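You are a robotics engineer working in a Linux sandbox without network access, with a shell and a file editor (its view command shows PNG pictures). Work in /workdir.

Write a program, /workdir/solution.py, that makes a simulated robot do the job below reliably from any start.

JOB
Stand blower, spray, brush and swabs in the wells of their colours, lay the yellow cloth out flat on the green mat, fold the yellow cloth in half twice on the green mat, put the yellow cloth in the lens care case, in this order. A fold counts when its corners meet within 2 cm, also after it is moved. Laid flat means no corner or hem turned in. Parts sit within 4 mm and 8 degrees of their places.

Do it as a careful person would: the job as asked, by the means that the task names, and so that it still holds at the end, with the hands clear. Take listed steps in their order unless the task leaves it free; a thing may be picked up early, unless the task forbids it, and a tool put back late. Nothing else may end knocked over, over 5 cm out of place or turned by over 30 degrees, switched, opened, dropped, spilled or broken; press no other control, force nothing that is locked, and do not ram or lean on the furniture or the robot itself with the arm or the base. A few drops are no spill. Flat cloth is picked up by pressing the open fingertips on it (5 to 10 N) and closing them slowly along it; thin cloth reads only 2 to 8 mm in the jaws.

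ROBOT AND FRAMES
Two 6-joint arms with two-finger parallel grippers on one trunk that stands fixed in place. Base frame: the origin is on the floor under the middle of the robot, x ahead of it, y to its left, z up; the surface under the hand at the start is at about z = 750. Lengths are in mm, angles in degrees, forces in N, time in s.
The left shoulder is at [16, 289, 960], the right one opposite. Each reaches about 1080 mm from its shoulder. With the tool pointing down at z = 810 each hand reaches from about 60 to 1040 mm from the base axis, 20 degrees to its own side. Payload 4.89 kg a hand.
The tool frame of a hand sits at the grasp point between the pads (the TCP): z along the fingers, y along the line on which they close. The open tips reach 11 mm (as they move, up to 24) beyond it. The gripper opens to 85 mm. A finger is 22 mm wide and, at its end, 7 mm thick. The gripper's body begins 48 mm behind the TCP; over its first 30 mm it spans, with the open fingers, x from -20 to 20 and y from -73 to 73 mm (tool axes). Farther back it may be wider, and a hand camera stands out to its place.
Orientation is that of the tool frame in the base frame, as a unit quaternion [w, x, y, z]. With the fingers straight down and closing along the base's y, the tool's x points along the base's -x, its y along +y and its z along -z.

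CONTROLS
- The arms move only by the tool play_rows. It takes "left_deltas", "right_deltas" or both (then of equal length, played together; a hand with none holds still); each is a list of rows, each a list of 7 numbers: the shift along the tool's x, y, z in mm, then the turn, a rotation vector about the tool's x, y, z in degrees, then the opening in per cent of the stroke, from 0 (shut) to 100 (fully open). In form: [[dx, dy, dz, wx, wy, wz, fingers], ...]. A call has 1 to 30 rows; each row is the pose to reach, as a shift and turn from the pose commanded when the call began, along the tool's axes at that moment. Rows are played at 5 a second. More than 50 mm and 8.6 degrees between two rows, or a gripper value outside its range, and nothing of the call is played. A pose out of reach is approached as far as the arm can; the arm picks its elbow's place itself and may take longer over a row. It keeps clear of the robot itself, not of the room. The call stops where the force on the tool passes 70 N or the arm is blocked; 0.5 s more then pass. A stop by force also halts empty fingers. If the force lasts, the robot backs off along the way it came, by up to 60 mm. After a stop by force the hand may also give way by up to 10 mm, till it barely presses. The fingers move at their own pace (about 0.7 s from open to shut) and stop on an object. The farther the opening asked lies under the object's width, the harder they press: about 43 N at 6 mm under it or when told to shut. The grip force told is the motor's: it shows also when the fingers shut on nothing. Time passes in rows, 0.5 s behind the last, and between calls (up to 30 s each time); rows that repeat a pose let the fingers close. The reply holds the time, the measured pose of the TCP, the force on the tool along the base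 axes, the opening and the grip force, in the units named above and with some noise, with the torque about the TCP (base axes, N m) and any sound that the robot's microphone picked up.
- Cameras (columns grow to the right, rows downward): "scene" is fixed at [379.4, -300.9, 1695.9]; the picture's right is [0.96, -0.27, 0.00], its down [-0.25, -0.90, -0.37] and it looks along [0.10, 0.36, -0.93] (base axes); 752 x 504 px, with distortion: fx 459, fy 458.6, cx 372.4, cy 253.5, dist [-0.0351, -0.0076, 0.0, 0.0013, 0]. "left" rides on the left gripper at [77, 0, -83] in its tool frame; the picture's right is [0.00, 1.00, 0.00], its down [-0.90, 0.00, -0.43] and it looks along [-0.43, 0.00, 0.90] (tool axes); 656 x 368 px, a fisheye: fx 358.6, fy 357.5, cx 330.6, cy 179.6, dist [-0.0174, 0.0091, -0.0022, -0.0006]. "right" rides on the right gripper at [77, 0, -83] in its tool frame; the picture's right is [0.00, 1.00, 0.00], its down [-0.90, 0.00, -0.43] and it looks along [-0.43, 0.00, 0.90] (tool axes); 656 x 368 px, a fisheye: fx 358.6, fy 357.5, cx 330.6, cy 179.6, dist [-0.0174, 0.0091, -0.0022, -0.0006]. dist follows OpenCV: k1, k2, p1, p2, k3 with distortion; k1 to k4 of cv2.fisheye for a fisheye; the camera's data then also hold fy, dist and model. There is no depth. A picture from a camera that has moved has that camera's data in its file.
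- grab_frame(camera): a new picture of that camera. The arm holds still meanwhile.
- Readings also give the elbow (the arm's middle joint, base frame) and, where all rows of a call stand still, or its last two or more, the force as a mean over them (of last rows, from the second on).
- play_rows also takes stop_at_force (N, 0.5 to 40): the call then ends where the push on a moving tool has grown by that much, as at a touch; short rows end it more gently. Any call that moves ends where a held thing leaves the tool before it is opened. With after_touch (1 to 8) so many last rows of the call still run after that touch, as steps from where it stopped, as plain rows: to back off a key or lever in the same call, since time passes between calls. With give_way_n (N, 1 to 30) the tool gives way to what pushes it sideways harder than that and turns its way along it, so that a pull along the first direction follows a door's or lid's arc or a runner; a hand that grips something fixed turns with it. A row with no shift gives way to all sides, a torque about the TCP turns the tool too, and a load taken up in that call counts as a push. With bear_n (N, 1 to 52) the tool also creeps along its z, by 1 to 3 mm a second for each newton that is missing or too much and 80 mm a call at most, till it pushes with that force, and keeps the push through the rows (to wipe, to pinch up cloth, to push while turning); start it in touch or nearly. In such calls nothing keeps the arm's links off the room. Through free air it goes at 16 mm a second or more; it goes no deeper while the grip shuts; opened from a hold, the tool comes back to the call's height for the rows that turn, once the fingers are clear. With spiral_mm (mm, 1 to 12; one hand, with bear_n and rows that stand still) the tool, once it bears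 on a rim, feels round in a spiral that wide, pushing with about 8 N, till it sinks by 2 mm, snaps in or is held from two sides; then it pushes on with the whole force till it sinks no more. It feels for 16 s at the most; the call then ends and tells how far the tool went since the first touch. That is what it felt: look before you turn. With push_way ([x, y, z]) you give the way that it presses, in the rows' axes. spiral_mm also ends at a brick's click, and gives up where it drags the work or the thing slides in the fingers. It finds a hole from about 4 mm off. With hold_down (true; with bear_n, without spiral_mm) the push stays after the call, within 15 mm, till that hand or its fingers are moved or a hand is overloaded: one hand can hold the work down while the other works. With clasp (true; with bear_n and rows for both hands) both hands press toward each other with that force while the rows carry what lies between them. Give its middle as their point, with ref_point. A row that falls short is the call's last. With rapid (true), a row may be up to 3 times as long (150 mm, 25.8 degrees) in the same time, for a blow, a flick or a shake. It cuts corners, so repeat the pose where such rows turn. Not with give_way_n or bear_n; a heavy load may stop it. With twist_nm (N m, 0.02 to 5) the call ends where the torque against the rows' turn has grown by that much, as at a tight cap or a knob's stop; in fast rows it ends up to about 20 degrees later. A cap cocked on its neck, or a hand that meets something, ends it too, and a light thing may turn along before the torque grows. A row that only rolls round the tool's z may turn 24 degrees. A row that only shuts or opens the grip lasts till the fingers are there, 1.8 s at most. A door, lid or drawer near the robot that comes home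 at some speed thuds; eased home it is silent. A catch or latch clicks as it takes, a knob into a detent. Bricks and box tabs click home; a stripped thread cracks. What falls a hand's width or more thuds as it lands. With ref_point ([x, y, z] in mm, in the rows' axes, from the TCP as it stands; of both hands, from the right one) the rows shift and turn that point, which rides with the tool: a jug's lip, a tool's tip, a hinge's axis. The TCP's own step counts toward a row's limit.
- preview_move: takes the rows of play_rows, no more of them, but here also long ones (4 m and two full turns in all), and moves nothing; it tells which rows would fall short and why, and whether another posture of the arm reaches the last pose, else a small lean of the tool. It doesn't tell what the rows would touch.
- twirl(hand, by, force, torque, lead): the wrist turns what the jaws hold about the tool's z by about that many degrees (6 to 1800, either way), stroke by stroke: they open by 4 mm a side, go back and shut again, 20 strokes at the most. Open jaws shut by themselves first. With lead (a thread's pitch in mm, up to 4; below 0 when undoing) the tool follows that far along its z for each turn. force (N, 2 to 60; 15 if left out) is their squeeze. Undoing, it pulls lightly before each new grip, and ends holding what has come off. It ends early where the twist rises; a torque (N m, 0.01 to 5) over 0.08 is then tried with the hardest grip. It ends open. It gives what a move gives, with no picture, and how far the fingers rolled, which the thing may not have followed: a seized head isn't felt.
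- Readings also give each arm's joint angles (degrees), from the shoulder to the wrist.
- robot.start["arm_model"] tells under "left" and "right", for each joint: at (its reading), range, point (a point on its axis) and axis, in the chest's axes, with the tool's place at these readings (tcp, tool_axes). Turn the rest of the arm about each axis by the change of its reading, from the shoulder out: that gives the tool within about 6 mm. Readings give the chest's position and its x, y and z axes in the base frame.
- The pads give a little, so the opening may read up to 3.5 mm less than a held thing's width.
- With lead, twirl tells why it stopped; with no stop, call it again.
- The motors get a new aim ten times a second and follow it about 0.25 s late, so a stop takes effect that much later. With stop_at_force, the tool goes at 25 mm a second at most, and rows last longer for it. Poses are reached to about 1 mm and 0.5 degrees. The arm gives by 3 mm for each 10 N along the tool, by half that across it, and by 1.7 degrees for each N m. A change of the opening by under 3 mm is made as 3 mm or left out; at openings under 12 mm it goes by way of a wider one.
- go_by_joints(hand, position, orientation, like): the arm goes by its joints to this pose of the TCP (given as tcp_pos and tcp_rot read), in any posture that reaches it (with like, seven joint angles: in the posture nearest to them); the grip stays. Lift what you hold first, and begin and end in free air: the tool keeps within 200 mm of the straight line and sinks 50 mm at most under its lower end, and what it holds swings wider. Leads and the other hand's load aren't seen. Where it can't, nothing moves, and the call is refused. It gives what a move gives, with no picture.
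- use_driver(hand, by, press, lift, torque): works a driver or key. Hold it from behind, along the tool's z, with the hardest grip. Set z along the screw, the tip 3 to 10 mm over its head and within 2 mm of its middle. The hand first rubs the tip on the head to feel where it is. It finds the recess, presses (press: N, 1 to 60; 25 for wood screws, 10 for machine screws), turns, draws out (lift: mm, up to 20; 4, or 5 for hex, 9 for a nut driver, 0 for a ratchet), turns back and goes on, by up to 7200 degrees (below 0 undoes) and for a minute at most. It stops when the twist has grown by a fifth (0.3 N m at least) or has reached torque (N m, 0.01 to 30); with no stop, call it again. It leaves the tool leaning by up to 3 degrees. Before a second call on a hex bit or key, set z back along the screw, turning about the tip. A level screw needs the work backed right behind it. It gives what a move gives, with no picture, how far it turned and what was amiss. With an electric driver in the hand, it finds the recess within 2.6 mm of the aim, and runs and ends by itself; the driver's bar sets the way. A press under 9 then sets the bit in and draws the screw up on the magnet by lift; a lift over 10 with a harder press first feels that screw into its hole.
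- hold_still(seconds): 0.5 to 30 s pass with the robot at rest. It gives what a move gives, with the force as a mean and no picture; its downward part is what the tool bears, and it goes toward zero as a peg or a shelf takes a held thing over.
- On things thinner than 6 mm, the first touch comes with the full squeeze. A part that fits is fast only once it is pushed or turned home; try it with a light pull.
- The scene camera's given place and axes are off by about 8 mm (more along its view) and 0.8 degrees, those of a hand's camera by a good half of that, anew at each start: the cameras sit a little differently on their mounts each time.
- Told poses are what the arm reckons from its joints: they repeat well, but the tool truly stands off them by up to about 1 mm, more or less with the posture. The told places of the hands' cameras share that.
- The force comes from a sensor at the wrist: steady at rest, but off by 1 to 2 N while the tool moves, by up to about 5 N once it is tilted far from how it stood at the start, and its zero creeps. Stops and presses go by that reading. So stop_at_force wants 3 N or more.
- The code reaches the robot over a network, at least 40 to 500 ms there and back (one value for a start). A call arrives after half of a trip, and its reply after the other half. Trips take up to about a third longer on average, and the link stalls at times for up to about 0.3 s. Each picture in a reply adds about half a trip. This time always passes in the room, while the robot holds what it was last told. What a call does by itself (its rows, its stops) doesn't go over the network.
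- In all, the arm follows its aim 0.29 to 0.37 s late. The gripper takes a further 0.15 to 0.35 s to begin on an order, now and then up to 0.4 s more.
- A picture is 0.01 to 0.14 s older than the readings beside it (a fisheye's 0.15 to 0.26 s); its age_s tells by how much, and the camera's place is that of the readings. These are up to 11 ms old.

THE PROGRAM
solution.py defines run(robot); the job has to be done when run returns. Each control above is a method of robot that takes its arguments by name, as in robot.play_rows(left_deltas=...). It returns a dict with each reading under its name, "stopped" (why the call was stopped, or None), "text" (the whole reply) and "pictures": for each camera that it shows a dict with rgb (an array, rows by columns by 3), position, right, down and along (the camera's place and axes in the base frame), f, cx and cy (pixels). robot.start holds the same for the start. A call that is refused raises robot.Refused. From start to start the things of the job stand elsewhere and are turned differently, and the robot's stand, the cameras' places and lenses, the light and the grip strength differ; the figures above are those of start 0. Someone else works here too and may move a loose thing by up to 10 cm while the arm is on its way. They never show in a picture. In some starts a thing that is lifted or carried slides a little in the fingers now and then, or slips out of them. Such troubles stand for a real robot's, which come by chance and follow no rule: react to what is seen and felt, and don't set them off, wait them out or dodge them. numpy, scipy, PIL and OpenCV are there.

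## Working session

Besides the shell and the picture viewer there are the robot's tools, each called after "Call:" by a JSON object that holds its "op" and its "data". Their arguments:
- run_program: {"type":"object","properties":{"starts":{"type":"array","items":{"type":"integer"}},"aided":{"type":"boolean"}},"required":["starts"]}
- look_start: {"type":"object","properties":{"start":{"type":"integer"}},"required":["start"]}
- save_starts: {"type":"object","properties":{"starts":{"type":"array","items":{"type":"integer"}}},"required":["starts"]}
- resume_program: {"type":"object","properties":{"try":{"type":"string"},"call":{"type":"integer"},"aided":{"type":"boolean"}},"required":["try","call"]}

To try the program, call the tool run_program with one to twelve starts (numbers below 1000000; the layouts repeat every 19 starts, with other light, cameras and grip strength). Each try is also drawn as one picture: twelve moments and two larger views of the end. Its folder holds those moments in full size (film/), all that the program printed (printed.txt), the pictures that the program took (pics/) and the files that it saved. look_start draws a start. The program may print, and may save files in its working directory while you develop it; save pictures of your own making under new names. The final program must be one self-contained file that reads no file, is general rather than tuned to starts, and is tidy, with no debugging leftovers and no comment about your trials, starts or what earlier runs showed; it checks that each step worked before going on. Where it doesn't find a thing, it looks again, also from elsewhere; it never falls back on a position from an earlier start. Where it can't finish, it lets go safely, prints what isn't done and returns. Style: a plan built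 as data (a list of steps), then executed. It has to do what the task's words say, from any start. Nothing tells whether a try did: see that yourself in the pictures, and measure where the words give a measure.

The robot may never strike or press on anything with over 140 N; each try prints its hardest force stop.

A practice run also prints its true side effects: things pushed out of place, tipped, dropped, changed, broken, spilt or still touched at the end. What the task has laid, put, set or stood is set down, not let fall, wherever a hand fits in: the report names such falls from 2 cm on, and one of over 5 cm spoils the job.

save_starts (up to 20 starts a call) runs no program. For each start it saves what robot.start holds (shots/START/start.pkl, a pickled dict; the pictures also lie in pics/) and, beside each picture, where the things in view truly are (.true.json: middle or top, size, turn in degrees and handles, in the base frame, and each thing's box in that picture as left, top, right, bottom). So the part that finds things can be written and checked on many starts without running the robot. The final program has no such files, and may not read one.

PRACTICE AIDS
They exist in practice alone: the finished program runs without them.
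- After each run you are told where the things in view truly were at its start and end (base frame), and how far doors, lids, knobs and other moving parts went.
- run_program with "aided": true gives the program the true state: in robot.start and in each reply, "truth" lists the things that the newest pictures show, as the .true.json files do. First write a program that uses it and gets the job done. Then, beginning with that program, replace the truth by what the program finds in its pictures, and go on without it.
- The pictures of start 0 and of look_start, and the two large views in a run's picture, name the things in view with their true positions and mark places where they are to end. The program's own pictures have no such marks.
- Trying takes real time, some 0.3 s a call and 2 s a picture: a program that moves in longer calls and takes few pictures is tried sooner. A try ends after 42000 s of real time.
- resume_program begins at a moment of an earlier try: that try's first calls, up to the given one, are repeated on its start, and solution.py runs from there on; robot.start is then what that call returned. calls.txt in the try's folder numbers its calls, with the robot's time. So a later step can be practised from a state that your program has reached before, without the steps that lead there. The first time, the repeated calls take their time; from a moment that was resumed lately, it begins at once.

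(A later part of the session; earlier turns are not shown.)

```bash
cd /workdir; cat dev/src/50_cloth.py
```

```text
# ---------------------------------------------------------------- handling cloth

TABLE_EDGE = MAT_SIZE[0] / 2 + 6     # from the middle of the mat
HOME_Y = -14.0
# The way of the fingertips, ahead and up in shares of the hanging length, on which cloth lies down without a kink.
TRAIL = np.array([(0, 1), (0.3, 0.87), (0.5, 0.74), (0.77, 0.5), (0.95, 0.26), (1.03, 0.1)])


class Spoiled(Exception):
    """The cloth is out of shape and has to be laid out anew."""


def cloth_home(bench):
    return bench.on_mat(0, HOME_Y)


def search_cloth(bench):
    """Roughly where the cloth is, from views of the whole work place."""
    plans = [Plan(view, bench.mat.middle, 650, TABLE_Z + 10, 5.0) for view in bench.overview()]
    patch = largest_patch(np.any([is_colour(p.rgb, 'yellow') & p.seen for p in plans], axis=0))
    if patch.sum() < 120:
        raise Trouble('the yellow cloth is not in sight')
    return plans[0].xy[patch].mean(axis=0)


def see_cloth(bench, near):
    """The cloth from above: with both hands' cameras where both arms reach, else with the nearer one."""
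    rig = bench.rig
    for attempt, height in enumerate((1200, 1320, 1250, 1350)):
        near = search_cloth(bench) if attempt == 2 else near
        poses = {hand: camera_over(near + [0, OUTWARD[hand] * 130], height, 0.0, 0.3 * (height - TABLE_Z)) for hand in HANDS}
        if all(rig.reaches(hand, pose) for hand, pose in poses.items()) and norm(near - bench.mat.middle) < 170:
            rig.move({hand: rig.over(hand, pose, CLEAR_Z) for hand, pose in poses.items()}, hold=2)
            views = [rig.view(hand) for hand in HANDS]
        else:
            hand = HANDS[int(near[1] < 0)]
            bench.park(other(hand))
            views = [bench.look_at(hand, near, height)]
        level = CASE_FLOOR_Z if in_case(bench, near) else MAT_Z
        cloth = find_cloth(views, near, level)
        if cloth:
            bench.cloth = cloth
            note_cloth(cloth)
            return cloth
        part = find_cloth(views[:1], near, level, whole=False)
        near = part.middle if part else near
    raise Trouble('the yellow cloth cannot be seen as a whole')


def tip_of(pose):
    return pose.pos + tip_reach(pose.gap) * rotation(pose).apply([0, 0, 1])


def standing(pose, xy, level):
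    """A pose shifted so that its fingertips are over a place, with their lowest corner at a level."""
    axes = rotation(pose).as_matrix()
    middle = level + np.abs(axes[2, :2]) @ [11, pose.gap / 2 + 7]
    return pose._replace(pos=at(xy, middle) - tip_reach(pose.gap) * axes[:, 2])


def touch_down(rig, grips, force, level=MAT_Z):
    """Presses open fingertips on the cloth, at the grips' places."""
    touches = {hand: standing(grip, grip.pos, level) for hand, grip in grips.items()}
    height = min(CLEAR_Z, *(rig.aim[hand].pos[2] for hand in grips))
    rig.move({hand: rig.over(hand, backed(pose, 45), height) for hand, pose in touches.items()})
    rig.move({hand: [backed(pose, 7)] for hand, pose in touches.items()}, step=20, hold=1)
    rig.move({hand: [rig.aim[hand]] for hand in grips}, hold=5, bear_n=force)


def shut_on_cloth(rig, hands, force, shut=0.0):
    """Shuts the pressing fingers slowly and lifts them a little; True if each hand has cloth."""
    try:
        rig.move({hand: [rig.changed(hand, gap=max(rig.aim[hand].gap * k / 4, shut)) for k in (3, 2, 1, 0)] for hand in hands},
                 bear_n=force)
        pressed = [rig.width(hand) for hand in hands]
        rig.move({hand: [rig.changed(hand, 14)] for hand in hands}, hold=2)
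    except Slipped:
        return False
    note('PINCH', pressed, [rig.width(hand) for hand in hands])
    return all(rig.pinches(hand) for hand in hands)


def pinch(rig, grips, level=MAT_Z):
    touch_down(rig, grips, 7, level)
    if shut_on_cloth(rig, grips, 7):
        return True
    release(rig, grips, 40, level)
    return False


def release(rig, hands, gap, level=MAT_Z, height=3):
    """Lets cloth go with the fingertips at a small height over it, and draws back."""
    rig.move({hand: [standing(rig.aim[hand], tip_of(rig.aim[hand]), level + height)] for hand in hands}, step=15)
    rig.move({hand: [rig.changed(hand, gap=gap)] for hand in hands}, hold=2)
    rig.move({hand: [backed(rig.aim[hand], 25), backed(rig.aim[hand], 70)] for hand in hands}, step=25)


def give_up_hold(bench):
    """After a slip or a stop: lays on the mat what a hand still holds, and clears the hands."""
    rig = bench.rig
    for hand in HANDS:
        rig.sync(hand)
    holders = [hand for hand in HANDS if rig.pinches(hand)][:1]
    with contextlib.suppress(Slipped, Blocked):
        for hand in holders:
            free = other(hand)
            rig.go(free, rig.changed(free, gap=30.0), hold=2)
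            rig.go(free, rig.changed(free, pos=rig.aim[free].pos + [0, OUTWARD[free] * 60, 30]), step=20)
            bench.park(free)
            over_mat = rig.changed(hand, pos=at(bench.on_mat(-60, 0), 1030), lean=(0.0, 0.0))
            rig.go(hand, *rig.over(hand, over_mat, 1030), over_mat._replace(pos=at(bench.on_mat(70, 0), 800)), step=30)
            release(rig, [hand], 40)
            return
    clear_hands(bench)


def together(*stations):
    """Paths for each hand from a row of poses for all of them."""
    return {hand: [station[hand] for station in stations] for hand in stations[0]}


# ---------------------------------------------------------------- laying the cloth flat

def free_grip(bench, xy, gap, *later):
    """A hand and a pose to pinch at a place, from which it also reaches some later places."""
    rig = bench.rig
    options = [(hand, Pose(at(xy, CLEAR_Z), yaw, gap)) for hand in HANDS for yaw in (0.0, 45.0, -45.0, 90.0, -90.0)]
    options = [(hand, pose) for hand, pose in options
               if all(rig.reaches(hand, pose._replace(pos=at(p, CLEAR_Z))) for p in (xy, *later))]
    if not options:
        raise Trouble('the yellow cloth is out of reach')
    return max(options, key=lambda o: min(hand_clearance(bench, xy, o[1].yaw), 30) - 0.01 * abs(o[1].yaw)
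               + 0.001 * OUTWARD[o[0]] * xy[1])


def inside_point(cloth, way, depth=22):
    """The place well inside the outline that lies farthest along a direction."""
    contour = cloth.outline.astype(np.float32)
    places = cloth.middle + grid((180, 4), (180, 4))
    depths = np.array([cv2.pointPolygonTest(contour, place, True) for place in places.tolist()])
    places = places[depths >= min(depth, depths.max())]
    return places[(places @ way).argmax()]


def tow(bench, cloth):
    """Draws the cloth by its leading end on to the middle of the mat."""
    rig = bench.rig
    shift = cloth_home(bench) - cloth.outline.mean(axis=0)
    xy = inside_point(cloth, shift)
    hand, grip = free_grip(bench, xy, 44.0, xy + shift)
    bench.park(other(hand))
    if not pinch(rig, {hand: grip}):
        return cloth.middle
    rig.go(hand, rig.changed(hand, pos=at(xy + shift * 0.1, 800)), rig.changed(hand, pos=at(xy + shift, 795)), step=20)
    release(rig, [hand], 50)
    return cloth_home(bench)


def hang_out(bench, cloth, choice):
    """Lifts the cloth by one place so that it falls open, and trails it on to the mat."""
    rig = bench.rig
    boxed = in_case(bench, cloth.middle)
    corners = sorted(cloth.corners, key=trueness, reverse=True)
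    if boxed or not corners:
        xy = inside_point(cloth, bench.case.middle - cloth.middle, 45)
    else:
        corner = corners[choice % len(corners)]
        xy = corner.tip + unit(corner.inward) * 22
    start, end = bench.on_mat(-20, -170), bench.on_mat(-20, 110)
    hand, grip = free_grip(bench, xy, 36.0, start, end)
    bench.park(other(hand))
    if not pinch(rig, {hand: grip}, CASE_FLOOR_Z if boxed else MAT_Z):
        return cloth.middle
    stations = [(xy, 1130), (start, 1130), (start, 1080), (end, 800)]
    rig.go(hand, *[rig.changed(hand, pos=at(*station)) for station in stations], step=25)
    release(rig, [hand], 42)
    return cloth_home(bench)


def trueness(corner):
    """How likely a pointed place is one of the cloth's own corners, not the end of a fold."""
    return np.exp(-((corner.angle - 85) / 45) ** 2) / (1 + max(corner.rise - 0.5, 0) / 3)


def hem_grips(bench, first, second, lay):
    """Grips on the two ends of a hem that will lead along the heading `lay`, and the turn that this takes."""
    outward = heading(second.tip - first.tip) - 90
    turn = wrap(lay - outward)
    ends = dict(zip(HANDS, (second, first) if unit(lay)[0] > 0 else (first, second)))
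    grips = {}
    for hand, corner in ends.items():
        square = outward + (135 if corner is first else -135)
        skew = np.clip(wrap(corner.inward - square), -22, 22)
        depth = 21 if corner.angle > 65 else 30
        grips[hand] = Pose(at(corner.tip + unit(corner.inward) * depth, CLEAR_Z),
                           bench.mat.angle - 90 * OUTWARD[hand] - turn + skew, 34.0)
    apart = norm(grips['left'].pos - grips['right'].pos)
    fits = abs(turn) < 115 and apart > 115 and all(bench.rig.reaches(hand, grip) for hand, grip in grips.items())
    return (grips, turn) if fits else None


def waviness(line):
    """How much a line turns in all, either way."""
    steps = np.diff(line[5:-5:6], axis=0)
    return np.abs(wrap(np.diff([heading(step) for step in steps]))).sum()


def best_hem(bench, cloth, tried):
    """The grips, turn and laying direction for the two corners that most likely end one hem."""
    options = []
    for first, second in itertools.permutations(cloth.corners, 2):
        chord = second.tip - first.tip
        if norm(chord) > CLOTH_SIDE + 14:
            continue
        edge = cloth.outline.take(first.index + np.arange((second.index - first.index) % len(cloth.outline)), axis=0, mode='wrap')
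        skews = [wrap(first.inward - heading(chord) - 45), wrap(second.inward - heading(chord) - 135)]
        merit = (trueness(first) + trueness(second) + 0.25 * ramp(norm(chord), 150, 240) + 0.15 * ramp(norm(chord), 228, 240)
                 - np.abs(skews).sum() / 340 - min(waviness(edge), 400) / 300
                 - sum(norm(first.tip - a) + norm(second.tip - b) < 70 for a, b in tried))
        for way, cost in ((0, 0.0), (180, 0.1)):
            lay = bench.mat.angle + way
            if found := hem_grips(bench, first, second, lay):
                options.append((merit - cost - abs(found[1]) / 1500, *found, lay, (first.tip, second.tip)))
    note('hems', [(round(float(o[0]), 2), int(o[2]), int(o[3]), np.int32(o[4]).tolist()) for o in sorted(options, key=lambda o: -o[0])[:4]])
    return max(options, key=lambda option: option[0], default=None)


def spread(bench, grips, turn, lay):
    """Lifts the pinched hem, draws it taut and trails the cloth out over the mat, a little too far."""
    rig = bench.rig
    home, way = cloth_home(bench), unit(lay)
    begin = {hand: rig.aim[hand] for hand in HANDS}
    middle, span = (begin['left'].pos + begin['right'].pos)[:2] / 2, norm(begin['left'].pos - begin['right'].pos)
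    across = bench.mat.angle + 90

    def holding(xy, z, apart, share=1.0):
        side = unit(across - turn * (1 - share)) * apart / 2
        return {hand: Pose(at(xy + OUTWARD[hand] * side, z),
                           share * (across - 90 - 90 * OUTWARD[hand]) + (1 - share) * begin[hand].yaw, 0.0) for hand in HANDS}

    hanging, slack = home - way * 60, np.clip(span - 8, 150, 195)
    rig.move(together(*[holding(middle + (hanging - middle) * k, 830 + 240 * k, span + (slack - span) * k, k)
                        for k in np.linspace(0, 1, 7)]), step=35, hold=1)
    rig.move(together(holding(hanging, 1070, 330)), step=4, stop_at_force=3)
    span = norm(rig.pos('left') - rig.pos('right')) - 3
    note('TAUT', span, rig.width('left'), rig.width('right'), 'lay', lay)
    if not all(rig.pinches(hand) for hand in HANDS):
        raise Slipped('the yellow cloth')
    end = home + way * 118
    if way[0] > 0:
        back = home - way * (TABLE_EDGE + 19)
        stations = [(hanging, 1070), (back, 1060), (back, 830), (back + way * 40, 800), (end - way * 30, 797)]
    else:
        back = home - way * 125
        while not all(rig.reaches(hand, pose) for hand, pose in holding(back, 1030, span).items()):
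            back = back + way * 10
        stations = [(back, 1030), *[(back + way * ahead, MAT_Z + 24 + rise) for ahead, rise in TRAIL[:-1] * 212]]
    rig.move(together(*[holding(xy, z, span) for xy, z in stations], holding(end, 788, span)), step=25)
    release(rig, HANDS, 44, height=10)
    bench.ridge = int(np.sign(way[0]))


def smooth(bench, cloth):
    """Draws the cloth to the middle of the mat, away from the hem that was held, so that the ridge there is pulled flat."""
    rig, lead = bench.rig, -bench.ridge
    grips, ends = {}, {}
    for hand in HANDS:
        corner = corner_of(cloth, lead, OUTWARD[hand])
        shift = bench.on_mat(lead * 132, OUTWARD[hand] * CLOTH_SIDE / 2 + HOME_Y) - corner
        shift[0] = lead * np.clip(lead * shift[0], 14, V['drag'])
        shift[1] = np.clip(shift[1], -abs(shift[0]) / 2, abs(shift[0]) / 2)
        if V['along']:
            place = corner - turned([lead * V['press'], OUTWARD[hand] * 28], cloth.angle)
            grips[hand] = Pose(at(place, CLEAR_Z), cloth.angle, 24.0)
        else:
            place = corner - turned([lead * (V['press'] - 28), OUTWARD[hand] * 26], cloth.angle)
            grips[hand] = Pose(at(place, CLEAR_Z), cloth.angle - 90 * OUTWARD[hand], 56.0)
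        ends[hand] = place + shift
        note('DRAW', hand, corner, shift)
    touch_down(rig, grips, V['force'])
    rig.move({hand: [rig.changed(hand, pos=at(ends[hand], rig.aim[hand].pos[2]))] for hand in HANDS}, step=2.5, hold=1, bear_n=V['force'])
    rig.move({hand: [rig.changed(hand, 45)] for hand in HANDS}, step=20)


def is_spread(cloth):
    tips = np.array([c.tip for c in cloth.corners if abs(c.angle - 90) < 28]).reshape(-1, 2)
    return len(tips) >= 3 and cloth.size.min() > 205 and cloth.size.max() < 270 and cloth.area > 0.8 * CLOTH_SIDE ** 2


def can_smooth(bench, cloth):
    """Whether the cloth lies square and open, with a sound hem and room to draw it on the side away from its ridge."""
    lead = -bench.ridge
    corners = [corner_near(cloth, box_corner(cloth, lead, side), 22) for side in (-1, 1)]
    return (is_spread(cloth) and abs(cloth.angle - bench.mat.angle) < 25 and cloth.area > 0.92 * CLOTH_SIDE ** 2
            and all(corner and abs(corner.angle - 90) < 15 for corner in corners)
            and norm(corners[0].tip - corners[1].tip) > CLOTH_SIDE - 12
            and (turned(cloth.outline - bench.mat.middle, -bench.mat.angle)[:, 0] * lead).max() < 129)


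def is_on_mat(bench, cloth):
    return box_distance(cloth.outline, bench.mat.middle, MAT_SIZE, bench.mat.angle).max() < 2


def lay_flat(bench):
    near = bench.cloth.middle if bench.cloth else bench.heap.mean(axis=0) if len(bench.heap) else search_cloth(bench)
    tried, stale, widest, draws = [], 0, 0.0, 0
    for attempt in range(ROUNDS):
        cloth = see_cloth(bench, near)
        to_smooth = draws > 0 and can_smooth(bench, cloth)
        if is_flat(cloth, 0 if to_smooth else V['allow'] * max(attempt - 3, 0)) and is_on_mat(bench, cloth):
            return
        stale, widest = (0, cloth.area) if cloth.area > 1.04 * widest else (stale + 1, widest)
        near = cloth_home(bench)
        try:
            if in_case(bench, cloth.middle):
                near = hang_out(bench, cloth, attempt)
            elif norm(cloth.outline.mean(axis=0) - near) > 110:
                near = tow(bench, cloth)
            elif to_smooth:
                draws, stale = draws - 1, stale - 1
                smooth(bench, cloth)
            elif (stale < 4 or is_spread(cloth)) and (hem := best_hem(bench, cloth, tried)):
                _, grips, turn, lay, ends = hem
                tried = tried[-1:] + [ends]
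                if pinch(bench.rig, grips):
                    spread(bench, grips, turn, lay)
                    tried, draws = [], 2
            else:
                near, stale, widest = hang_out(bench, cloth, attempt), 0, 0.0
        except (Slipped, Blocked) as mishap:
            note('MISHAP', mishap)
            give_up_hold(bench)
    raise Trouble('the yellow cloth does not lie flat')


# ---------------------------------------------------------------- folding

def box_corner(cloth, x, y):
    return cloth.middle + turned(cloth.size / 2 * [x, y], cloth.angle)


def corner_of(cloth, x, y):
    """The outline's corner by a corner of its rectangle."""
    corner = corner_near(cloth, box_corner(cloth, x, y), 22)
    return corner.tip if corner else box_corner(cloth, x, y)


def edge_along(cloth, start, way):
    """Where a line from a place inside the cloth crosses its outline."""
    offsets = cloth.outline - start
    ahead = offsets[(offsets @ way > 0) & (np.abs(cross(way, offsets)) < 9)] @ way
    if not len(ahead):
        raise Spoiled
    return start + way * np.median(ahead)


def is_strip(cloth):
    return (np.abs(cloth.size - [CLOTH_SIDE / 2, CLOTH_SIDE]) < [V.get('tol', 14), 16]).all() and cloth.area > 0.86 * cloth.size.prod()


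def is_packet(cloth):
    return (np.abs(cloth.size - CLOTH_SIDE / 2) < V.get('tol', 24)).all() and cloth.area > 0.8 * cloth.size.prod()


def still_there(bench, grips):
    """Goes over some grips and looks whether the cloth's outline is where it was last seen."""
    rig, cloth = bench.rig, bench.cloth
    rig.move({hand: rig.over(hand, backed(standing(grip, grip.pos, MAT_Z), 130), CLEAR_Z) for hand, grip in grips.items()}, hold=2)
    for hand, grip in grips.items():
        plan = Plan(rig.view(hand), grip.pos, 110, MAT_Z + 2, 2.0)
        inside = np.zeros(plan.seen.shape, np.uint8)
        cv2.fillPoly(inside, [np.int32((cloth.outline - plan.origin)[:, ::-1] / plan.step)], 1)
        differs = np.where(inside, is_colour(plan.rgb, 'green'), is_colour(plan.rgb, 'yellow')) & plan.seen
        differs = ndimage.binary_opening(differs, np.ones((7, 7)))
        note('differs', differs.sum() * 4)
        if differs.sum() * plan.step ** 2 > 600:
            return False
    return True


def facing(left, right, gap, lean):
    """Grips on the two ends of a line, closing across it, with the cameras outward and the fingers leaning inward."""
    side = heading(left - right)
    return {hand: Pose(at(xy, CLEAR_Z), side - 90 - 90 * OUTWARD[hand], gap, -OUTWARD[hand] * unit(side) * lean)
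            for hand, xy in zip(HANDS, (left, right))}


def drape(bench, slant, middle, thickness):
    """Lifts what both hands pinch till it hangs in half, combs it over the table's edge and lays it down, fold foremost."""
    rig = bench.rig
    begin = {hand: rig.aim[hand] for hand in HANDS}
    left, right = (tip_of(begin[hand])[:2] for hand in HANDS)
    turn = heading(left - right) - 90

    def holding(xy, rise, angle):
        half = unit(angle + 90) * norm(left - right) / 2
        return {hand: standing(pose._replace(yaw=pose.yaw + angle - turn, lean=turned(pose.lean, angle - turn)),
                               xy + OUTWARD[hand] * half, MAT_Z + rise) for hand, pose in begin.items()}

    square = bench.mat.angle
    end = middle + unit(square + slant) * 44
    run = (end - bench.on_mat(-TABLE_EDGE - 22, 0)) @ unit(square) / unit(slant / 2)[0]
    out = end - unit(square + slant / 2) * run
    rig.move(together(holding((left + right) / 2, 132, turn)), step=20)
    rig.move(together(holding(out, 132, square)), step=25, hold=2)
    spy(rig, 'right'); note('GAPS hanging', gaps(ct('hanging')))
    rig.move(together(*[holding(out + unit(square + slant * share / 2) * run * share, rise, square + slant * share)
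                        for share, rise in ((0, 62), (0.26, 32), (0.5, 23), (0.75, 18), (1, 7 + thickness))]), step=15, hold=1)
    note('GAPS held', gaps(ct('held')), [rig.width(h) for h in HANDS])
    release(rig, HANDS, 30, height=thickness)
    return see_cloth(bench, middle)


def fold_once(bench):
    """Drapes the cloth from the middles of its side hems and lays it slanted, the lower hem standing out a little."""
    for gap in (40.0, 46.0, 52.0, 42.0):
        cloth = bench.cloth
        if not is_flat(cloth, 14):
            raise Spoiled
        middles = []
        for hand in HANDS:
            near, far = (corner_of(cloth, x, OUTWARD[hand]) for x in (-1, 1))
            ahead = bench.ridge * (CLOTH_SIDE - norm(far - near)) / 2 - (V['expose'] + 4) / 2
            middles.append((near + far) / 2 + turned([ahead, -OUTWARD[hand] * 16], cloth.angle))
        grips = facing(*middles, gap, 0)
        if still_there(bench, grips) and pinch(bench.rig, grips):
            break
        see_cloth(bench, cloth.middle)
    else:
        raise Spoiled
    strip = drape(bench, V['slant'], bench.on_mat(0, -4), 4)
    note('GAPS fold1', gaps(ct('fold1')), strip.size, strip.angle)
    if not is_strip(strip):
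        raise Spoiled


def crease_ends(strip):
    """The places on the strip's fold and on its hem between which it is folded again."""
    left, right = corner_of(strip, -1, 1), corner_of(strip, -1, -1)
    angle = heading(left - right) - 90
    middle = (left + right) / 2 + turned([60, V['bias']], angle)
    return edge_along(strip, middle, unit(angle)), edge_along(strip, middle, -unit(angle))


def fold_again(bench):
    """Drapes the strip from the middles of its fold and of its lower hem, which lifts the upper one with it."""
    for gap in (40.0, 46.0, 52.0):
        strip = bench.cloth
        if not is_strip(strip):
            raise Spoiled
        fold, hem = crease_ends(strip)
        across = unit(heading(fold - hem))
        grips = facing(fold - across * (V['fold_in'] + 10), hem + across * (V['hem_in'] + 10), gap, V['lean'])
        if still_there(bench, grips) and pinch(bench.rig, grips):
            break
        see_cloth(bench, strip.middle)
    else:
        raise Spoiled
    packet = drape(bench, 0, bench.on_mat(-25, HOME_Y), 8)
    note('GAPS fold2', gaps(ct('fold2')), packet.size)
    if not is_packet(packet):
        raise Spoiled


def dab(bench, hand, packet, near, level):
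    """Presses down the packet's corner by a place."""
    rig = bench.rig
    tip = min((corner_of(packet, x, y) for x in (-1, 1) for y in (-1, 1)), key=lambda xy: norm(xy - near))
    place = tip + unit(heading(packet.middle - tip)) * 13
    yaw = max(rig.yaws(hand, place, packet.angle, 90), key=lambda yaw: min(hand_clearance(bench, place, yaw), 30))
    touch_down(rig, {hand: Pose(at(place, CLEAR_Z), yaw, 0.0)}, 4, level + 12)
    note('DAB', rig.pos(hand), rig.force(hand))
    rig.go(hand, rig.changed(hand, 50), step=20)


# ---------------------------------------------------------------- packing

# Balls round the gripper and its camera, in the tool's axes: x, y, z, radius.
HAND_BALLS = np.array([(0, 25, -10, 14), (0, -25, -10, 14), (0, 48, -58, 24), (0, -48, -58, 24),
                       (0, 0, -105, 48), (0, 0, -165, 48), (77, 0, -92, 32)], float)


def hand_room(bench, pose):
    """The room between a hand in any pose and the things that stand about."""
    balls = pose.pos + rotation(pose).apply(HAND_BALLS[:, :3])
    return min((np.min(np.hypot(np.maximum(norm(balls[:, :2] - place) - radius, 0), np.maximum(balls[:, 2] - top, 0)) - HAND_BALLS[:, 3])
                for place, radius, top in obstacles(bench)), default=100.0)


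def tray_path(bench, way, roll):
    """Poses that comb the hanging packet over a wall of the tray and trail it out inside, along a heading."""
    wall = on_case(bench.case, TRAY_MIDDLE) - unit(way) * TRAY_SIZE[0] / 2
    return [standing(Pose(None, way + roll, 0.0), wall + unit(way) * ahead, CASE_FLOOR_Z + rise)
            for ahead, rise in ((-24, 150), (-24, 114), (15, 100), (60, 62), (105, 28), (141, 14))]


def tray_way(bench, hand, rolls):
    """The heading and the roll of the hand with which the packet is best laid in the tray."""
    options = []
    for way, roll in itertools.product(wrap(bench.case.angle + np.array([0, 90, 180])), rolls):
        path = tray_path(bench, way, roll)
        if all(bench.rig.reaches(hand, pose) for pose in path):
            room = min(hand_room(bench, pose) for pose in path)
            options.append((min(room, 25) - 0.05 * abs(way) - 0.01 * abs(way + roll), way, roll))
    note('ways', np.round(options).tolist())
    if not options:
        raise Trouble('the lens care case is out of reach')
    return max(options)[1:]


def take_fold(rig, hand, edge, outward, yaw, inside=22, force=6):
    """Pinches a fold: one finger stays on the cloth inside it and the other sweeps in along the mat."""
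    grip = Pose(at(edge + outward * (17 - inside), CLEAR_Z), yaw, 34.0)
    if force:
        touch_down(rig, {hand: grip}, force, MAT_Z + 4)
    else:
        low = standing(grip, grip.pos, MAT_Z + 5)
        rig.go(hand, *rig.over(hand, backed(low, 45), CLEAR_Z))
        rig.go(hand, low, step=15, hold=1)
    begin = rig.aim[hand]
    rig.go(hand, *[begin._replace(pos=begin.pos - at(outward * (34 - max(gap, 2)) / 2, 0), gap=gap)
                   for gap in (*np.repeat([29, 24, 18, 13], 2), 2, 0)], **(dict(bear_n=force) if force else {}))
    rig.go(hand, rig.changed(hand, 3), hold=1)
    note('FOLD PINCH', rig.width(hand), rig.pos(hand))
    return rig.pinches(hand)


def pack(bench):
    """Takes the packet by the middle of its last fold and trails it into the tray."""
    rig, hand = bench.rig, 'left'
    bench.park(other(hand))
    locate_case(bench, hand)
    _, roll = tray_way(bench, hand, (-90, 90))
    for _ in range(4):
        packet = bench.cloth
        if not is_packet(packet):
            raise Spoiled
        bench.park(other(hand))
        outward = unit(packet.angle)
        edge = edge_along(packet, packet.middle, outward)
        if still_there(bench, {hand: Pose(at(edge, CLEAR_Z), packet.angle + roll, 34.0)}):
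            if take_fold(rig, hand, edge, outward, packet.angle + roll, *V['take']):
                break
            release(rig, [hand], 40)
        see_cloth(bench, packet.middle)
    else:
        raise Spoiled
    begin, bench.busy = rig.aim[hand], hand
    rig.go(hand, *[standing(begin, begin.pos[:2] - outward * back, MAT_Z + rise) for back, rise in ((5, 35), (30, 90), (45, 150))],
           step=20, hold=2)
    spy(rig, hand); rig.view('scene'); note('GAPS hang', gaps(ct('hang')), rig.width(hand))
    for looks in (True, False):
        path = tray_path(bench, tray_way(bench, hand, [roll])[0], roll)
        rig.go(hand, path[0], step=25, hold=2)
        if looks:
            bench.case = find_case([rig.view(hand), rig.view('scene')], bench.case.middle, 130) or bench.case
    rig.go(hand, *path[1:], step=12, hold=1); spy(rig, hand); note('GAPS laid', gaps(ct('laid')), rig.force(hand))
    bench.busy = None
    release(rig, [hand], 30, CASE_FLOOR_Z, 9)
    check_packed(bench)


def check_packed(bench):
    bench.park('right')
    tray = on_case(bench.case, TRAY_MIDDLE)
    view = bench.look_at('left', tray, 1080)
    case = locate_case(bench, 'left', view)
    bench.cloth = packet = find_cloth([view], tray, CASE_FLOOR_Z) or see_cloth(bench, tray)
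    note_cloth(packet); note('GAPS tray', gaps(ct('tray')), packet.size)
    if not is_packet(packet) or box_distance(packet.outline, on_case(case, TRAY_MIDDLE), TRAY_SIZE, case.angle).max() > 0:
        raise Spoiled
```

```bash
cd /workdir; cat dev/e25.py; cat dev/src/90_main.py
```

```text
def lens(oc): return np.sort(norm(oc - np.roll(oc, -1, 0))).round()
def press(rig, grips, force):
    touches = {hand: standing(grip, grip.pos, MAT_Z) for hand, grip in grips.items()}
    rig.move({hand: [backed(pose, 18), backed(pose, 6)] for hand, pose in touches.items()}, step=15, hold=1)
    rig.move({hand: [rig.aim[hand]] for hand in grips}, hold=5, bear_n=force)
def about_tips(pose, z, xy=None, **parts):
    tip = tip_of(pose); pose = pose._replace(**parts)
    return pose._replace(pos=at(tip if xy is None else xy, z) - tip_reach(pose.gap) * rotation(pose).apply([0, 0, 1]))
def nose_path(edge, way, roll, level, stations):
    return [standing(Pose(None, way + roll, 0.0, -unit(way + roll) * (V['turn'] - V['lean']) * np.sign(-roll) * np.sign(-roll)), edge + unit(way) * ahead, level + rise) for ahead, rise in stations]
_play = Spy.__getattr__
def _logged(s, n):
    f = _play(s, n)
    def g(**k):
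        t0 = DEV['t']; rep = f(**k)
        if n == 'play_rows' and len(k.get('left_deltas', k.get('right_deltas'))) < 5: note('CALL', rep['time_s'] - t0, str(k)[:200])
        return rep
    return g
Spy.__getattr__ = _logged
def fold2(b):
    rig = b.rig; more = 11 * unit(V['lean'])[0]
    fold, hem = crease_ends(b.cloth); side = heading(fold - hem); across = unit(side); note('ENDS', fold, hem)
    grips = facing(fold - across * (V['fold_in'] + more), hem + across * (V['hem_in'] + more), V['gap'], V['lean'])
    rig.move({h: rig.over(h, backed(standing(g, g.pos, MAT_Z), 70), CLEAR_Z) for h, g in grips.items()})
    press(rig, {'left': grips['left']}, 7); assert shut_on_cloth(rig, ['left'], 7); low = rig.aim['left']
    rise = V['rise']; back = 112 - np.sqrt(112 ** 2 - rise ** 2)
    rig.go('left', standing(low, tip_of(low)[:2] - across * back, MAT_Z + rise), step=10, hold=1)
    press(rig, {'right': grips['right']}, 7)
    assert shut_on_cloth(rig, ['right'], 7); sides = lens(ct('pinched')); note('SIDES', sides); assert sides[3] - sides[2] < 15
    line = tip_of(rig.aim['left']) - tip_of(rig.aim['right']); span = [norm(line)]; note('LINE', line, span)
    def holding(nose, side, slope):
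        way = at(unit(side) * unit(slope)[0], unit(slope)[1])
        poses = {'left': Pose(None, side - 180, 0.0, -unit(side) * (V['lean'] - V['lspread'] - slope)), 'right': Pose(None, side, 0.0, unit(side) * (V['rlean'] + slope * V['rfollow']))}
        return {h: p._replace(pos=nose - way * span[0] * (h == 'right') - tip_reach(0) * rotation(p).apply([0, 0, 1])) for h, p in poses.items()}
    xy = tip_of(rig.aim['left'])[:2]
    rig.move(together(holding(at(xy, MAT_Z + 70), side, 0)), step=10, hold=1)
    before = norm(tip_of(rig.aim['left']) - tip_of(rig.aim['right'])); span[0] += 36
    rig.move(together(holding(at(xy, MAT_Z + 70), side, 0)), step=2, stop_at_force=3)
    span[0] = norm(tip_of(rig.aim['left']) - tip_of(rig.aim['right'])) - 2; note('TAUT', before, span, [rig.width(h) for h in HANDS]); spy(rig, 'right'); ct('taut')
    square = b.mat.angle; edge = b.on_mat(-TABLE_EDGE, HOME_Y + 50)
    def station(ahead, rise): return holding(at(edge + unit(square) * ahead, MAT_Z + rise), square + 90, 0)
    rig.move(together(holding(at(xy, MAT_Z + 135), side, 0), station(-40, 135)), step=25, hold=2)
    spy(rig, 'right'); spy(rig, 'left'); note('GAPS out', gaps(ct('out')))
    low = V['low']
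    rig.move(together(station(-40, low), station(0, low)), step=14); spy(rig, 'right'); ct('edge')
    rig.move(together(station(45, low)), step=10); spy(rig, 'right'); note('GAPS half', gaps(ct('half')), [rig.force(h) for h in HANDS])
    rig.move(together(station(170, low)), step=14, hold=1); spy(rig, 'right'); spy(rig, 'left'); note('GAPS laid', gaps(ct('laid')), [rig.width(h) for h in HANDS], [rig.force(h) for h in HANDS])
    b.hold = tuple(standing(rig.aim['left'], tip_of(rig.aim['left']), MAT_Z + 10))
    release(rig, HANDS, 16, height=10)
    packet = see_cloth(b, b.on_mat(0, HOME_Y)); g = gaps(ct('fold2')); note('GAPS fold2', g, packet.size); save_state(b, 'packet')
    return max(g) < V['go']
def tray_path(bench, way, roll):
    return nose_path(on_case(bench.case, TRAY_MIDDLE), way, roll, CASE_FLOOR_Z, ((-150, 195), (-150, 160), (-100, 145), (-45, 100), (15, 45), (68, 14)))
def tray_way(bench, hand):
    options = []
    for way, roll in itertools.product(bench.case.angle + np.array([45, 135]), (-90, 90)):
        way = wrap(way + roll, bench.rig.bearing(hand, bench.case.middle)) - roll
        path = tray_path(bench, way, roll)
        if all(bench.rig.reaches(hand, pose) for pose in path):
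            room = min(hand_room(bench, pose) for pose in path)
            options.append((min(room, 20) - 10 * (roll > 0) - 0.02 * abs(way), way, roll))
    note('ways', np.round(options).tolist())
    return max(options)[1:]
def pack2(b):
    rig, hand = b.rig, 'left'; b.park('right'); hold = Pose(*b.hold); grip = about_tips(hold, tip_of(hold)[2], gap=28.)
    rig.go(hand, *rig.over(hand, backed(grip, 50), CLEAR_Z), hold=1); spy(rig, hand)
    rig.go(hand, grip, step=15, hold=1); spy(rig, hand)
    rig.go(hand, about_tips(hold, tip_of(hold)[2], gap=0.), hold=2); note('PINCH again', rig.width(hand), rig.force(hand))
    xy, inward, lean = tip_of(hold)[:2], unit(b.mat.angle - 135), norm(hold.lean)
    def peeled(back, rise, share): return about_tips(hold, MAT_Z + rise, xy + inward * back, yaw=hold.yaw + 45 * share, lean=turned(hold.lean, 45 * share) / lean * (lean - V['turn'] * share))
    rig.go(hand, peeled(4, 35, 0.4), peeled(18, 70, 0.8), peeled(45, 115, 1), peeled(70, 195, 1), step=18, hold=1); spy(rig, hand); note('GAPS hang', gaps(ct('hang')), rig.width(hand))
    path = tray_path(b, *tray_way(b, hand)); b.busy = hand
    rig.go(hand, path[0], step=25, hold=2); rig.go(hand, *path[1:], step=14, hold=1); spy(rig, hand); note('GAPS laid', gaps(ct('laid')), rig.force(hand)); b.busy = None
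    release(rig, [hand], 16, CASE_FLOOR_Z, 14); check_packed(b)
def run(robot):
    b = load_state(Spy(robot), '/workdir/runs/025_start178/state_strip0.pkl')
    V.update(tol=30, bias=0, lean=25, gap=40., fold_in=5, hem_in=6, rise=60, go=28, lspread=2, rlean=2, rfollow=0.7, turn=35, low=17)
    try:
        if fold2(b): pack2(b)
    except Exception: note(traceback.format_exc()); print('exception')


# ---------------------------------------------------------------- the plan

# again: the step to go back to when this one finds the cloth out of shape.
Step = namedtuple('Step', 'name action again', defaults=[None])
MAKE_ROOM = 'make room on the mat'
PLAN = [
    Step('look over the table', survey),
    *[Step(f'stand the {item.name} in its well', functools.partial(stand_item, item=item)) for item in ITEMS],
    Step(MAKE_ROOM, make_room),
    Step('check the items before the cloth', check_items),
    Step('lay the cloth out flat', lay_flat, MAKE_ROOM),
    Step('fold the cloth in half', fold_once, MAKE_ROOM),
    Step('fold the cloth in half again', fold_again, MAKE_ROOM),
    Step('put the cloth in the case', pack, MAKE_ROOM),
    Step('put the case back in its place', case_back),
    Step('check the items', check_items),
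    Step('check the cloth', check_packed, MAKE_ROOM),
]
SETBACKS = 4


def execute(bench, plan):
    """Does the steps in their order and tells the names of those that are not done."""
    names = [step.name for step in plan]
    index, setbacks = 0, 0
    while index < len(plan):
        step = plan[index]
        try:
            step.action(bench)
            note('DONE', step.name); save_state(bench, str(index))
            index += 1
        except (Spoiled, Slipped, Blocked) as mishap:
            note('SETBACK', step.name, repr(mishap), traceback.format_exc()[-400:])
            if not isinstance(mishap, Spoiled):
                give_up_hold(bench)
            setbacks += 1
            if setbacks > SETBACKS:
                break
            index = names.index(step.again or step.name)
        except (Trouble, bench.rig.robot.Refused) as trouble:
            print(f'Cannot {step.name}: {trouble}')
            break
    return names[index:]


def run(robot):
    bench = Bench(robot)
    undone = execute(bench, PLAN)
    with contextlib.suppress(Trouble, Slipped, Blocked, robot.Refused):
        if undone:
            give_up_hold(bench)
            case_back(bench)
        bench.park(*HANDS)
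    print('Not done: ' + '; '.join(undone) if undone else 'The job is done.')
```

```bash
cd /workdir; cat dev/src/30_motion.py; sed -n 1,140p dev/src/40_items.py
```

```text
# ---------------------------------------------------------------- the robot

OPEN = 85.0
POINTING_DOWN = Rot.from_matrix(np.diag([-1.0, 1.0, -1.0]))
CAMERA_BACK, CAMERA_UP = 77.0, 83.0
OUTWARD = {'left': 1.0, 'right': -1.0}

# yaw: heading from the camera to the fingers, which close across it; lean: where the fingertips point.
Pose = namedtuple('Pose', 'pos yaw gap lean', defaults=[(0.0, 0.0)])


class Slipped(Exception):
    """What a hand held has left it."""


class Blocked(Exception):
    """A move ended against something."""


def rotation(pose):
    tilt = Rot.from_rotvec([pose.lean[1], -pose.lean[0], 0], degrees=True)
    return tilt * Rot.from_euler('z', pose.yaw, degrees=True) * POINTING_DOWN


def between(a, b, share):
    return Pose(*(np.asarray(p, float) + (np.asarray(q, float) - p) * share for p, q in zip(a, b)))


def tip_reach(gap):
    """How far the fingertips stand out beyond the grasp point."""
    return 24 - 13 * (gap / OPEN) ** 2.5


def other(hand):
    return HANDS[1 - HANDS.index(hand)]


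class Rig:
    """The two arms and three cameras, moved by poses in the base frame."""

    def __init__(self, robot):
        self.robot = robot
        self.readings = dict(robot.start)
        self.mounts = {}
        chest = np.array(robot.start['chest position'])
        self.shoulder = {hand: chest + robot.start['arm_model'][hand]['point'][0] for hand in HANDS}
        self.aim = {hand: Pose(None, 0.0, min(self.width(hand), OPEN)) for hand in HANDS}
        for hand in HANDS:
            self.sync(hand)

    def pos(self, hand):
        return np.array(self.readings[hand + '_tcp_pos'], float)

    def force(self, hand):
        return np.array(self.readings[hand + '_contact_force'], float)

    def width(self, hand):
        return self.readings[hand + '_width']

    def sync(self, hand, pressing=0.0):
        """Takes the measured pose as the commanded one; a pressing arm has given way."""
        w, x, y, z = self.readings[hand + '_tcp_rot']
        turn = Rot.from_quat([x, y, z, w])
        axis = turn.apply([0, 0, 1])
        lean = axis[:2] / max(norm(axis[:2]), 1e-9) * np.degrees(np.arccos(np.clip(-axis[2], -1, 1)))
        level = rotation(Pose(None, 0.0, 0.0, lean))
        yaw = -np.degrees((level.inv() * turn).as_rotvec()[2])
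        old = self.aim[hand]
        self.aim[hand] = Pose(self.pos(hand) + 0.3 * pressing * axis, wrap(yaw, old.yaw), old.gap, lean)

    def bearing(self, hand, xy):
        """The heading of the arm when its hand is over a place."""
        way = np.asarray(xy)[:2] - self.shoulder[hand][:2]
        return heading(way) + OUTWARD[hand] * np.degrees(np.arcsin(min(133 / norm(way), 1)))

    def reaches(self, hand, pose, margin=12.0):
        axis = rotation(pose).apply([0, 0, 1])
        wrist = np.asarray(pose.pos) - 242 * axis
        bearing = self.bearing(hand, wrist)
        normal = at(unit(bearing + 90), 0)
        link = np.cross(axis, normal)
        knuckle = wrist - 100 * link / norm(link) - self.shoulder[hand]
        span = norm(knuckle - normal * (knuckle @ normal))
        return 150 < span < 817 - margin and abs(pose.yaw - bearing) < 165

    def yaws(self, hand, xy, yaw, period=180.0):
        """The equivalent yaws that the wrist can take over a place, the nearest to its present one first."""
        choices = wrap(yaw, 0, period) + period * np.arange(-4, 5)
        return sorted(choices[np.abs(choices - self.bearing(hand, xy)) < 160], key=lambda y: abs(y - self.aim[hand].yaw))

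    def move(self, paths, step=45.0, hold=0, **options):
        """Moves hands together through equally many poses each; True if a touch that was asked for ended it."""
        rows = {hand: [self.aim[hand]] for hand in paths}
        for leg in zip(*paths.values()):
            starts = [rows[hand][-1] for hand in paths]
            count = max(max(norm(np.asarray(b.pos) - a.pos) / step,
                            (abs(b.yaw - a.yaw) + norm(np.asarray(b.lean) - a.lean)) / 8.0, 1)
                        for a, b in zip(starts, leg))
            count = int(np.ceil(count))
            for hand, a, b in zip(paths, starts, leg):
                rows[hand] += [between(a, b, k / count) for k in range(1, count + 1)]
        rows = {hand: poses[1:] + poses[-1:] * hold for hand, poses in rows.items()}
        for _ in range(12):
            left = len(next(iter(rows.values())))
            if not left:
                return False
            size = int(np.ceil(left / np.ceil(left / 30)))
            played = self.play({hand: poses[:size] for hand, poses in rows.items()}, options)
            if played is None:
                return True
            rows = {hand: poses[played:] for hand, poses in rows.items()}
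        raise Blocked('the move does not come to its end')

    def deltas(self, rows):
        """Poses for each hand as the robot takes them."""
        deltas = {}
        for hand, poses in rows.items():
            start, back = self.aim[hand].pos, rotation(self.aim[hand]).inv()
            deltas[hand + '_deltas'] = [
                [*back.apply(pose.pos - start).tolist(), *(back * rotation(pose)).as_rotvec(degrees=True).tolist(),
                 float(np.clip(pose.gap / OPEN * 100, 0, 100))] for pose in poses]
        return deltas

    def play(self, rows, options):
        """Plays one call and tells how many of its rows are done; None after a touch that was asked for."""
        reply = self.robot.play_rows(**self.deltas(rows), **options)
        self.readings.update(reply)
        stopped = reply['stopped']
        for hand, poses in rows.items():
            self.aim[hand] = poses[-1]
            if stopped or 'bear_n' in options or norm(self.pos(hand) - poses[-1].pos) > 8:
                self.sync(hand, 0.0 if stopped else options.get('bear_n', 0.0))
        note('move', stopped, options, *[(hand, self.pos(hand), self.force(hand), self.width(hand)) for hand in rows])
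        if not stopped:
            return len(poses)
        if 'left the tool' in stopped:
            if all(self.pinches(hand) for hand in rows):    # only a fold of cloth has settled in the jaws
                return int(re.search(r'row (\d+)', stopped)[1]) - 1
            raise Slipped(stopped)
        if 'stop_at_force' in options or 'spiral_mm' in options:
            return None
        raise Blocked(stopped)

    def pinches(self, hand):
        """Whether jaws that are told to shut have something thin between them."""
        return self.aim[hand].gap < 7 and self.width(hand) > 0.3

    def go(self, hand, *poses, **options):
        return self.move({hand: poses}, **options)

    def changed(self, hand, rise=0.0, **parts):
        """The hand's commanded pose with some parts changed."""
        pose = self.aim[hand]._replace(**parts)
        return pose._replace(pos=pose.pos + np.array([0, 0, rise]))

    def over(self, hand, pose, height):
        """Up to a height, across at that height and down to a pose."""
        now = self.aim[hand]
        top = max(height, pose.pos[2])
        return [now._replace(pos=at(now.pos, max(now.pos[2], height))), pose._replace(pos=at(pose.pos, top)), pose]

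    def settle(self, *hands):
        self.move({hand: [self.aim[hand]] for hand in hands}, hold=1)

    def picture(self, camera):
        return self.robot.grab_frame(camera=camera)['pictures'][camera]

    def view(self, camera):
        """A new picture; a hand that takes one is at rest in free air, so its pose is read anew."""
        if camera in HANDS:
            self.sync(camera)
        return View(self.picture(camera), self.mounts.get(camera), self.width(camera) if camera in HANDS else OPEN)


def camera_over(xy, height, yaw, back=0.0):
    """The pose that has the hand's camera at a height, `back` short of a place."""
    return Pose(at(np.asarray(xy) + unit(yaw) * (CAMERA_BACK - back), height - CAMERA_UP), yaw, OPEN)


# ---------------------------------------------------------------- the work place

CLEAR_Z = 905.0     # a hand's grasp point at this height passes over everything on the table
ITEM_TRIES = 8


class Bench:
    """The robot and what is known of the things before it."""

    def __init__(self, robot):
        self.rig = Rig(robot)
        self.mat = None
        self.case = None
        self.case_home = None
        self.loose = {}     # item name -> where it stands on the table
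        self.stood = []     # the items in their wells
        self.heap = np.zeros((0, 2))
        self.cloth = None
        self.ridge = 0      # which hem of the cloth was held last: 1 the far one, -1 the near one
        self.busy = None    # the hand that carries an item

    def on_mat(self, x, y):
        return self.mat.middle + turned([x, y], self.mat.angle)

    def idle_gap(self, hand):
        return self.rig.aim[hand].gap if hand == self.busy else OPEN

    def rest_pose(self, hand):
        return Pose(np.array([340.0, OUTWARD[hand] * 520, 1030.0]), 0.0, self.idle_gap(hand))

    def park(self, *hands):
        rig = self.rig
        away = [hand for hand in hands if norm(rig.aim[hand].pos - self.rest_pose(hand).pos) > 10]
        if away:
            rig.move({hand: rig.over(hand, self.rest_pose(hand), CLEAR_Z) for hand in away})

    def within_reach(self, hand, pose):
        """A pose, drawn toward the shoulder as far as needed."""
        for _ in range(40):
            if self.rig.reaches(hand, pose):
                break
            pose = pose._replace(pos=pose.pos + at(unit(heading(self.rig.shoulder[hand] - pose.pos)), 0) * 10)
        return pose

    def look(self, hand, pose):
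        pose = pose._replace(gap=self.idle_gap(hand))
        self.rig.go(hand, *self.rig.over(hand, pose, CLEAR_Z), hold=2)
        return self.rig.view(hand)

    def look_at(self, hand, xy, height, yaw=0.0):
        """A view with a place in the middle of the part of the picture that the fingers leave free."""
        return self.look(hand, self.within_reach(hand, camera_over(xy, height, yaw, 0.3 * (height - TABLE_Z))))

    def overview(self):
        """Views of the whole work place, from the scene camera and from both hands."""
        rig = self.rig
        self.park(*HANDS)
        views = [rig.view('scene')]
        for hand in HANDS:
            views.append(self.look_at(hand, self.on_mat(0, OUTWARD[hand] * 280), 1150))
        return views


def survey(bench):
    """Finds the mat, measures how the cameras sit, then finds the case, the items and the cloth."""
    rig = bench.rig
    start_views = [View(picture) for picture in rig.robot.start['pictures'].values()]
    bench.park(*HANDS)
    shots = [('scene', rig.picture('scene'))]
    ahead = np.array([600.0, 0.0])
    mat = find_mat([View(shots[0][1])], ahead, 500) or find_mat(start_views, ahead, 500)
    for hand in HANDS:
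        if mat is None:
            mat = find_mat([bench.look_at(hand, ahead + [0, OUTWARD[hand] * 100], 1250)], ahead, 500)
            bench.park(hand)
    if mat is None:
        raise Trouble('the green mat is not in sight')
    bench.mat = mat
    for yaw, height, back in ((80, 1010, 90), (0, 1100, 130), (-80, 1050, 110)):
        rig.move({hand: [camera_over(bench.on_mat(-40, OUTWARD[hand] * 240), height, OUTWARD[hand] * yaw, back)]
                  for hand in HANDS}, hold=2)
        shots += [(hand, rig.picture(hand)) for hand in HANDS]
    rig.mounts, misses = fit_mounts(shots, mat.middle)
    note('mounts', rig.mounts, len(misses), np.median(misses))
    views = [View(picture, rig.mounts[name]) for name, picture in shots]
    bench.mat = find_mat(views, mat.middle, 300) or mat
    bench.case = find_case(views[:1] + views[1::2], bench.on_mat(0, 250), 300)
    if bench.case is None:
        locate_case(bench, 'left')
    take_stock(bench, views[:1] + views[2::2], bench.on_mat(0, -280), 300)


def take_stock(bench, views, near, half):
    """Notes where the loose items and the cloth are."""
    for item in ITEMS:
        if item not in bench.stood:
            place = find_item(views, item, near, half, exclude=lambda xy: in_case(bench, xy))
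            if place is not None:
                bench.loose[item.name] = place
    plan = Plan(views[0], near, half, TABLE_Z + 15, 10.0)
    bench.heap = plan.xy[largest_patch(is_colour(plan.rgb, 'yellow'))]


def in_case(bench, xy):
    return box_distance(xy, bench.case.middle, CASE_SIZE, bench.case.angle) < 8


def locate_case(bench, hand, view=None):
    """Finds the case again: in a given view, then from above, then from everywhere."""
    near = bench.case.middle if bench.case else bench.on_mat(0, 250)
    case = view and find_case([view], near, 130)
    case = case or find_case([bench.look_at(hand, near, 1100)], near, 200)
    case = case or find_case(bench.overview(), bench.on_mat(0, 200), 450)
    if not case:
        raise Trouble('the lens care case is not in sight')
    bench.case = case
    return case


# ---------------------------------------------------------------- standing the items

def obstacles(bench, but=None):
    """Places, radii and top heights of what stands about."""
    things = [(bench.loose[i.name], i.width / 2, TABLE_Z + item_height(i))
              for i in ITEMS if i.name in bench.loose and i is not but]
    things += [(on_case(bench.case, i.well), i.width / 2, CASE_FLOOR_Z + item_height(i)) for i in bench.stood]
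    return things


def hand_clearance(bench, xy, yaw, but=None):
    """The room between a low hand (fingers, knuckles and camera) and the things that stand about."""
    room = [min(box_distance(place, xy, (34, 136), yaw), box_distance(place, xy - unit(yaw) * 70, (50, 40), yaw) + 25) - radius
            for place, radius, _ in obstacles(bench, but)]
    return min(room, default=100.0)


def grasp_yaw(bench, hand, item, place, liked):
    def merit(yaw):
```

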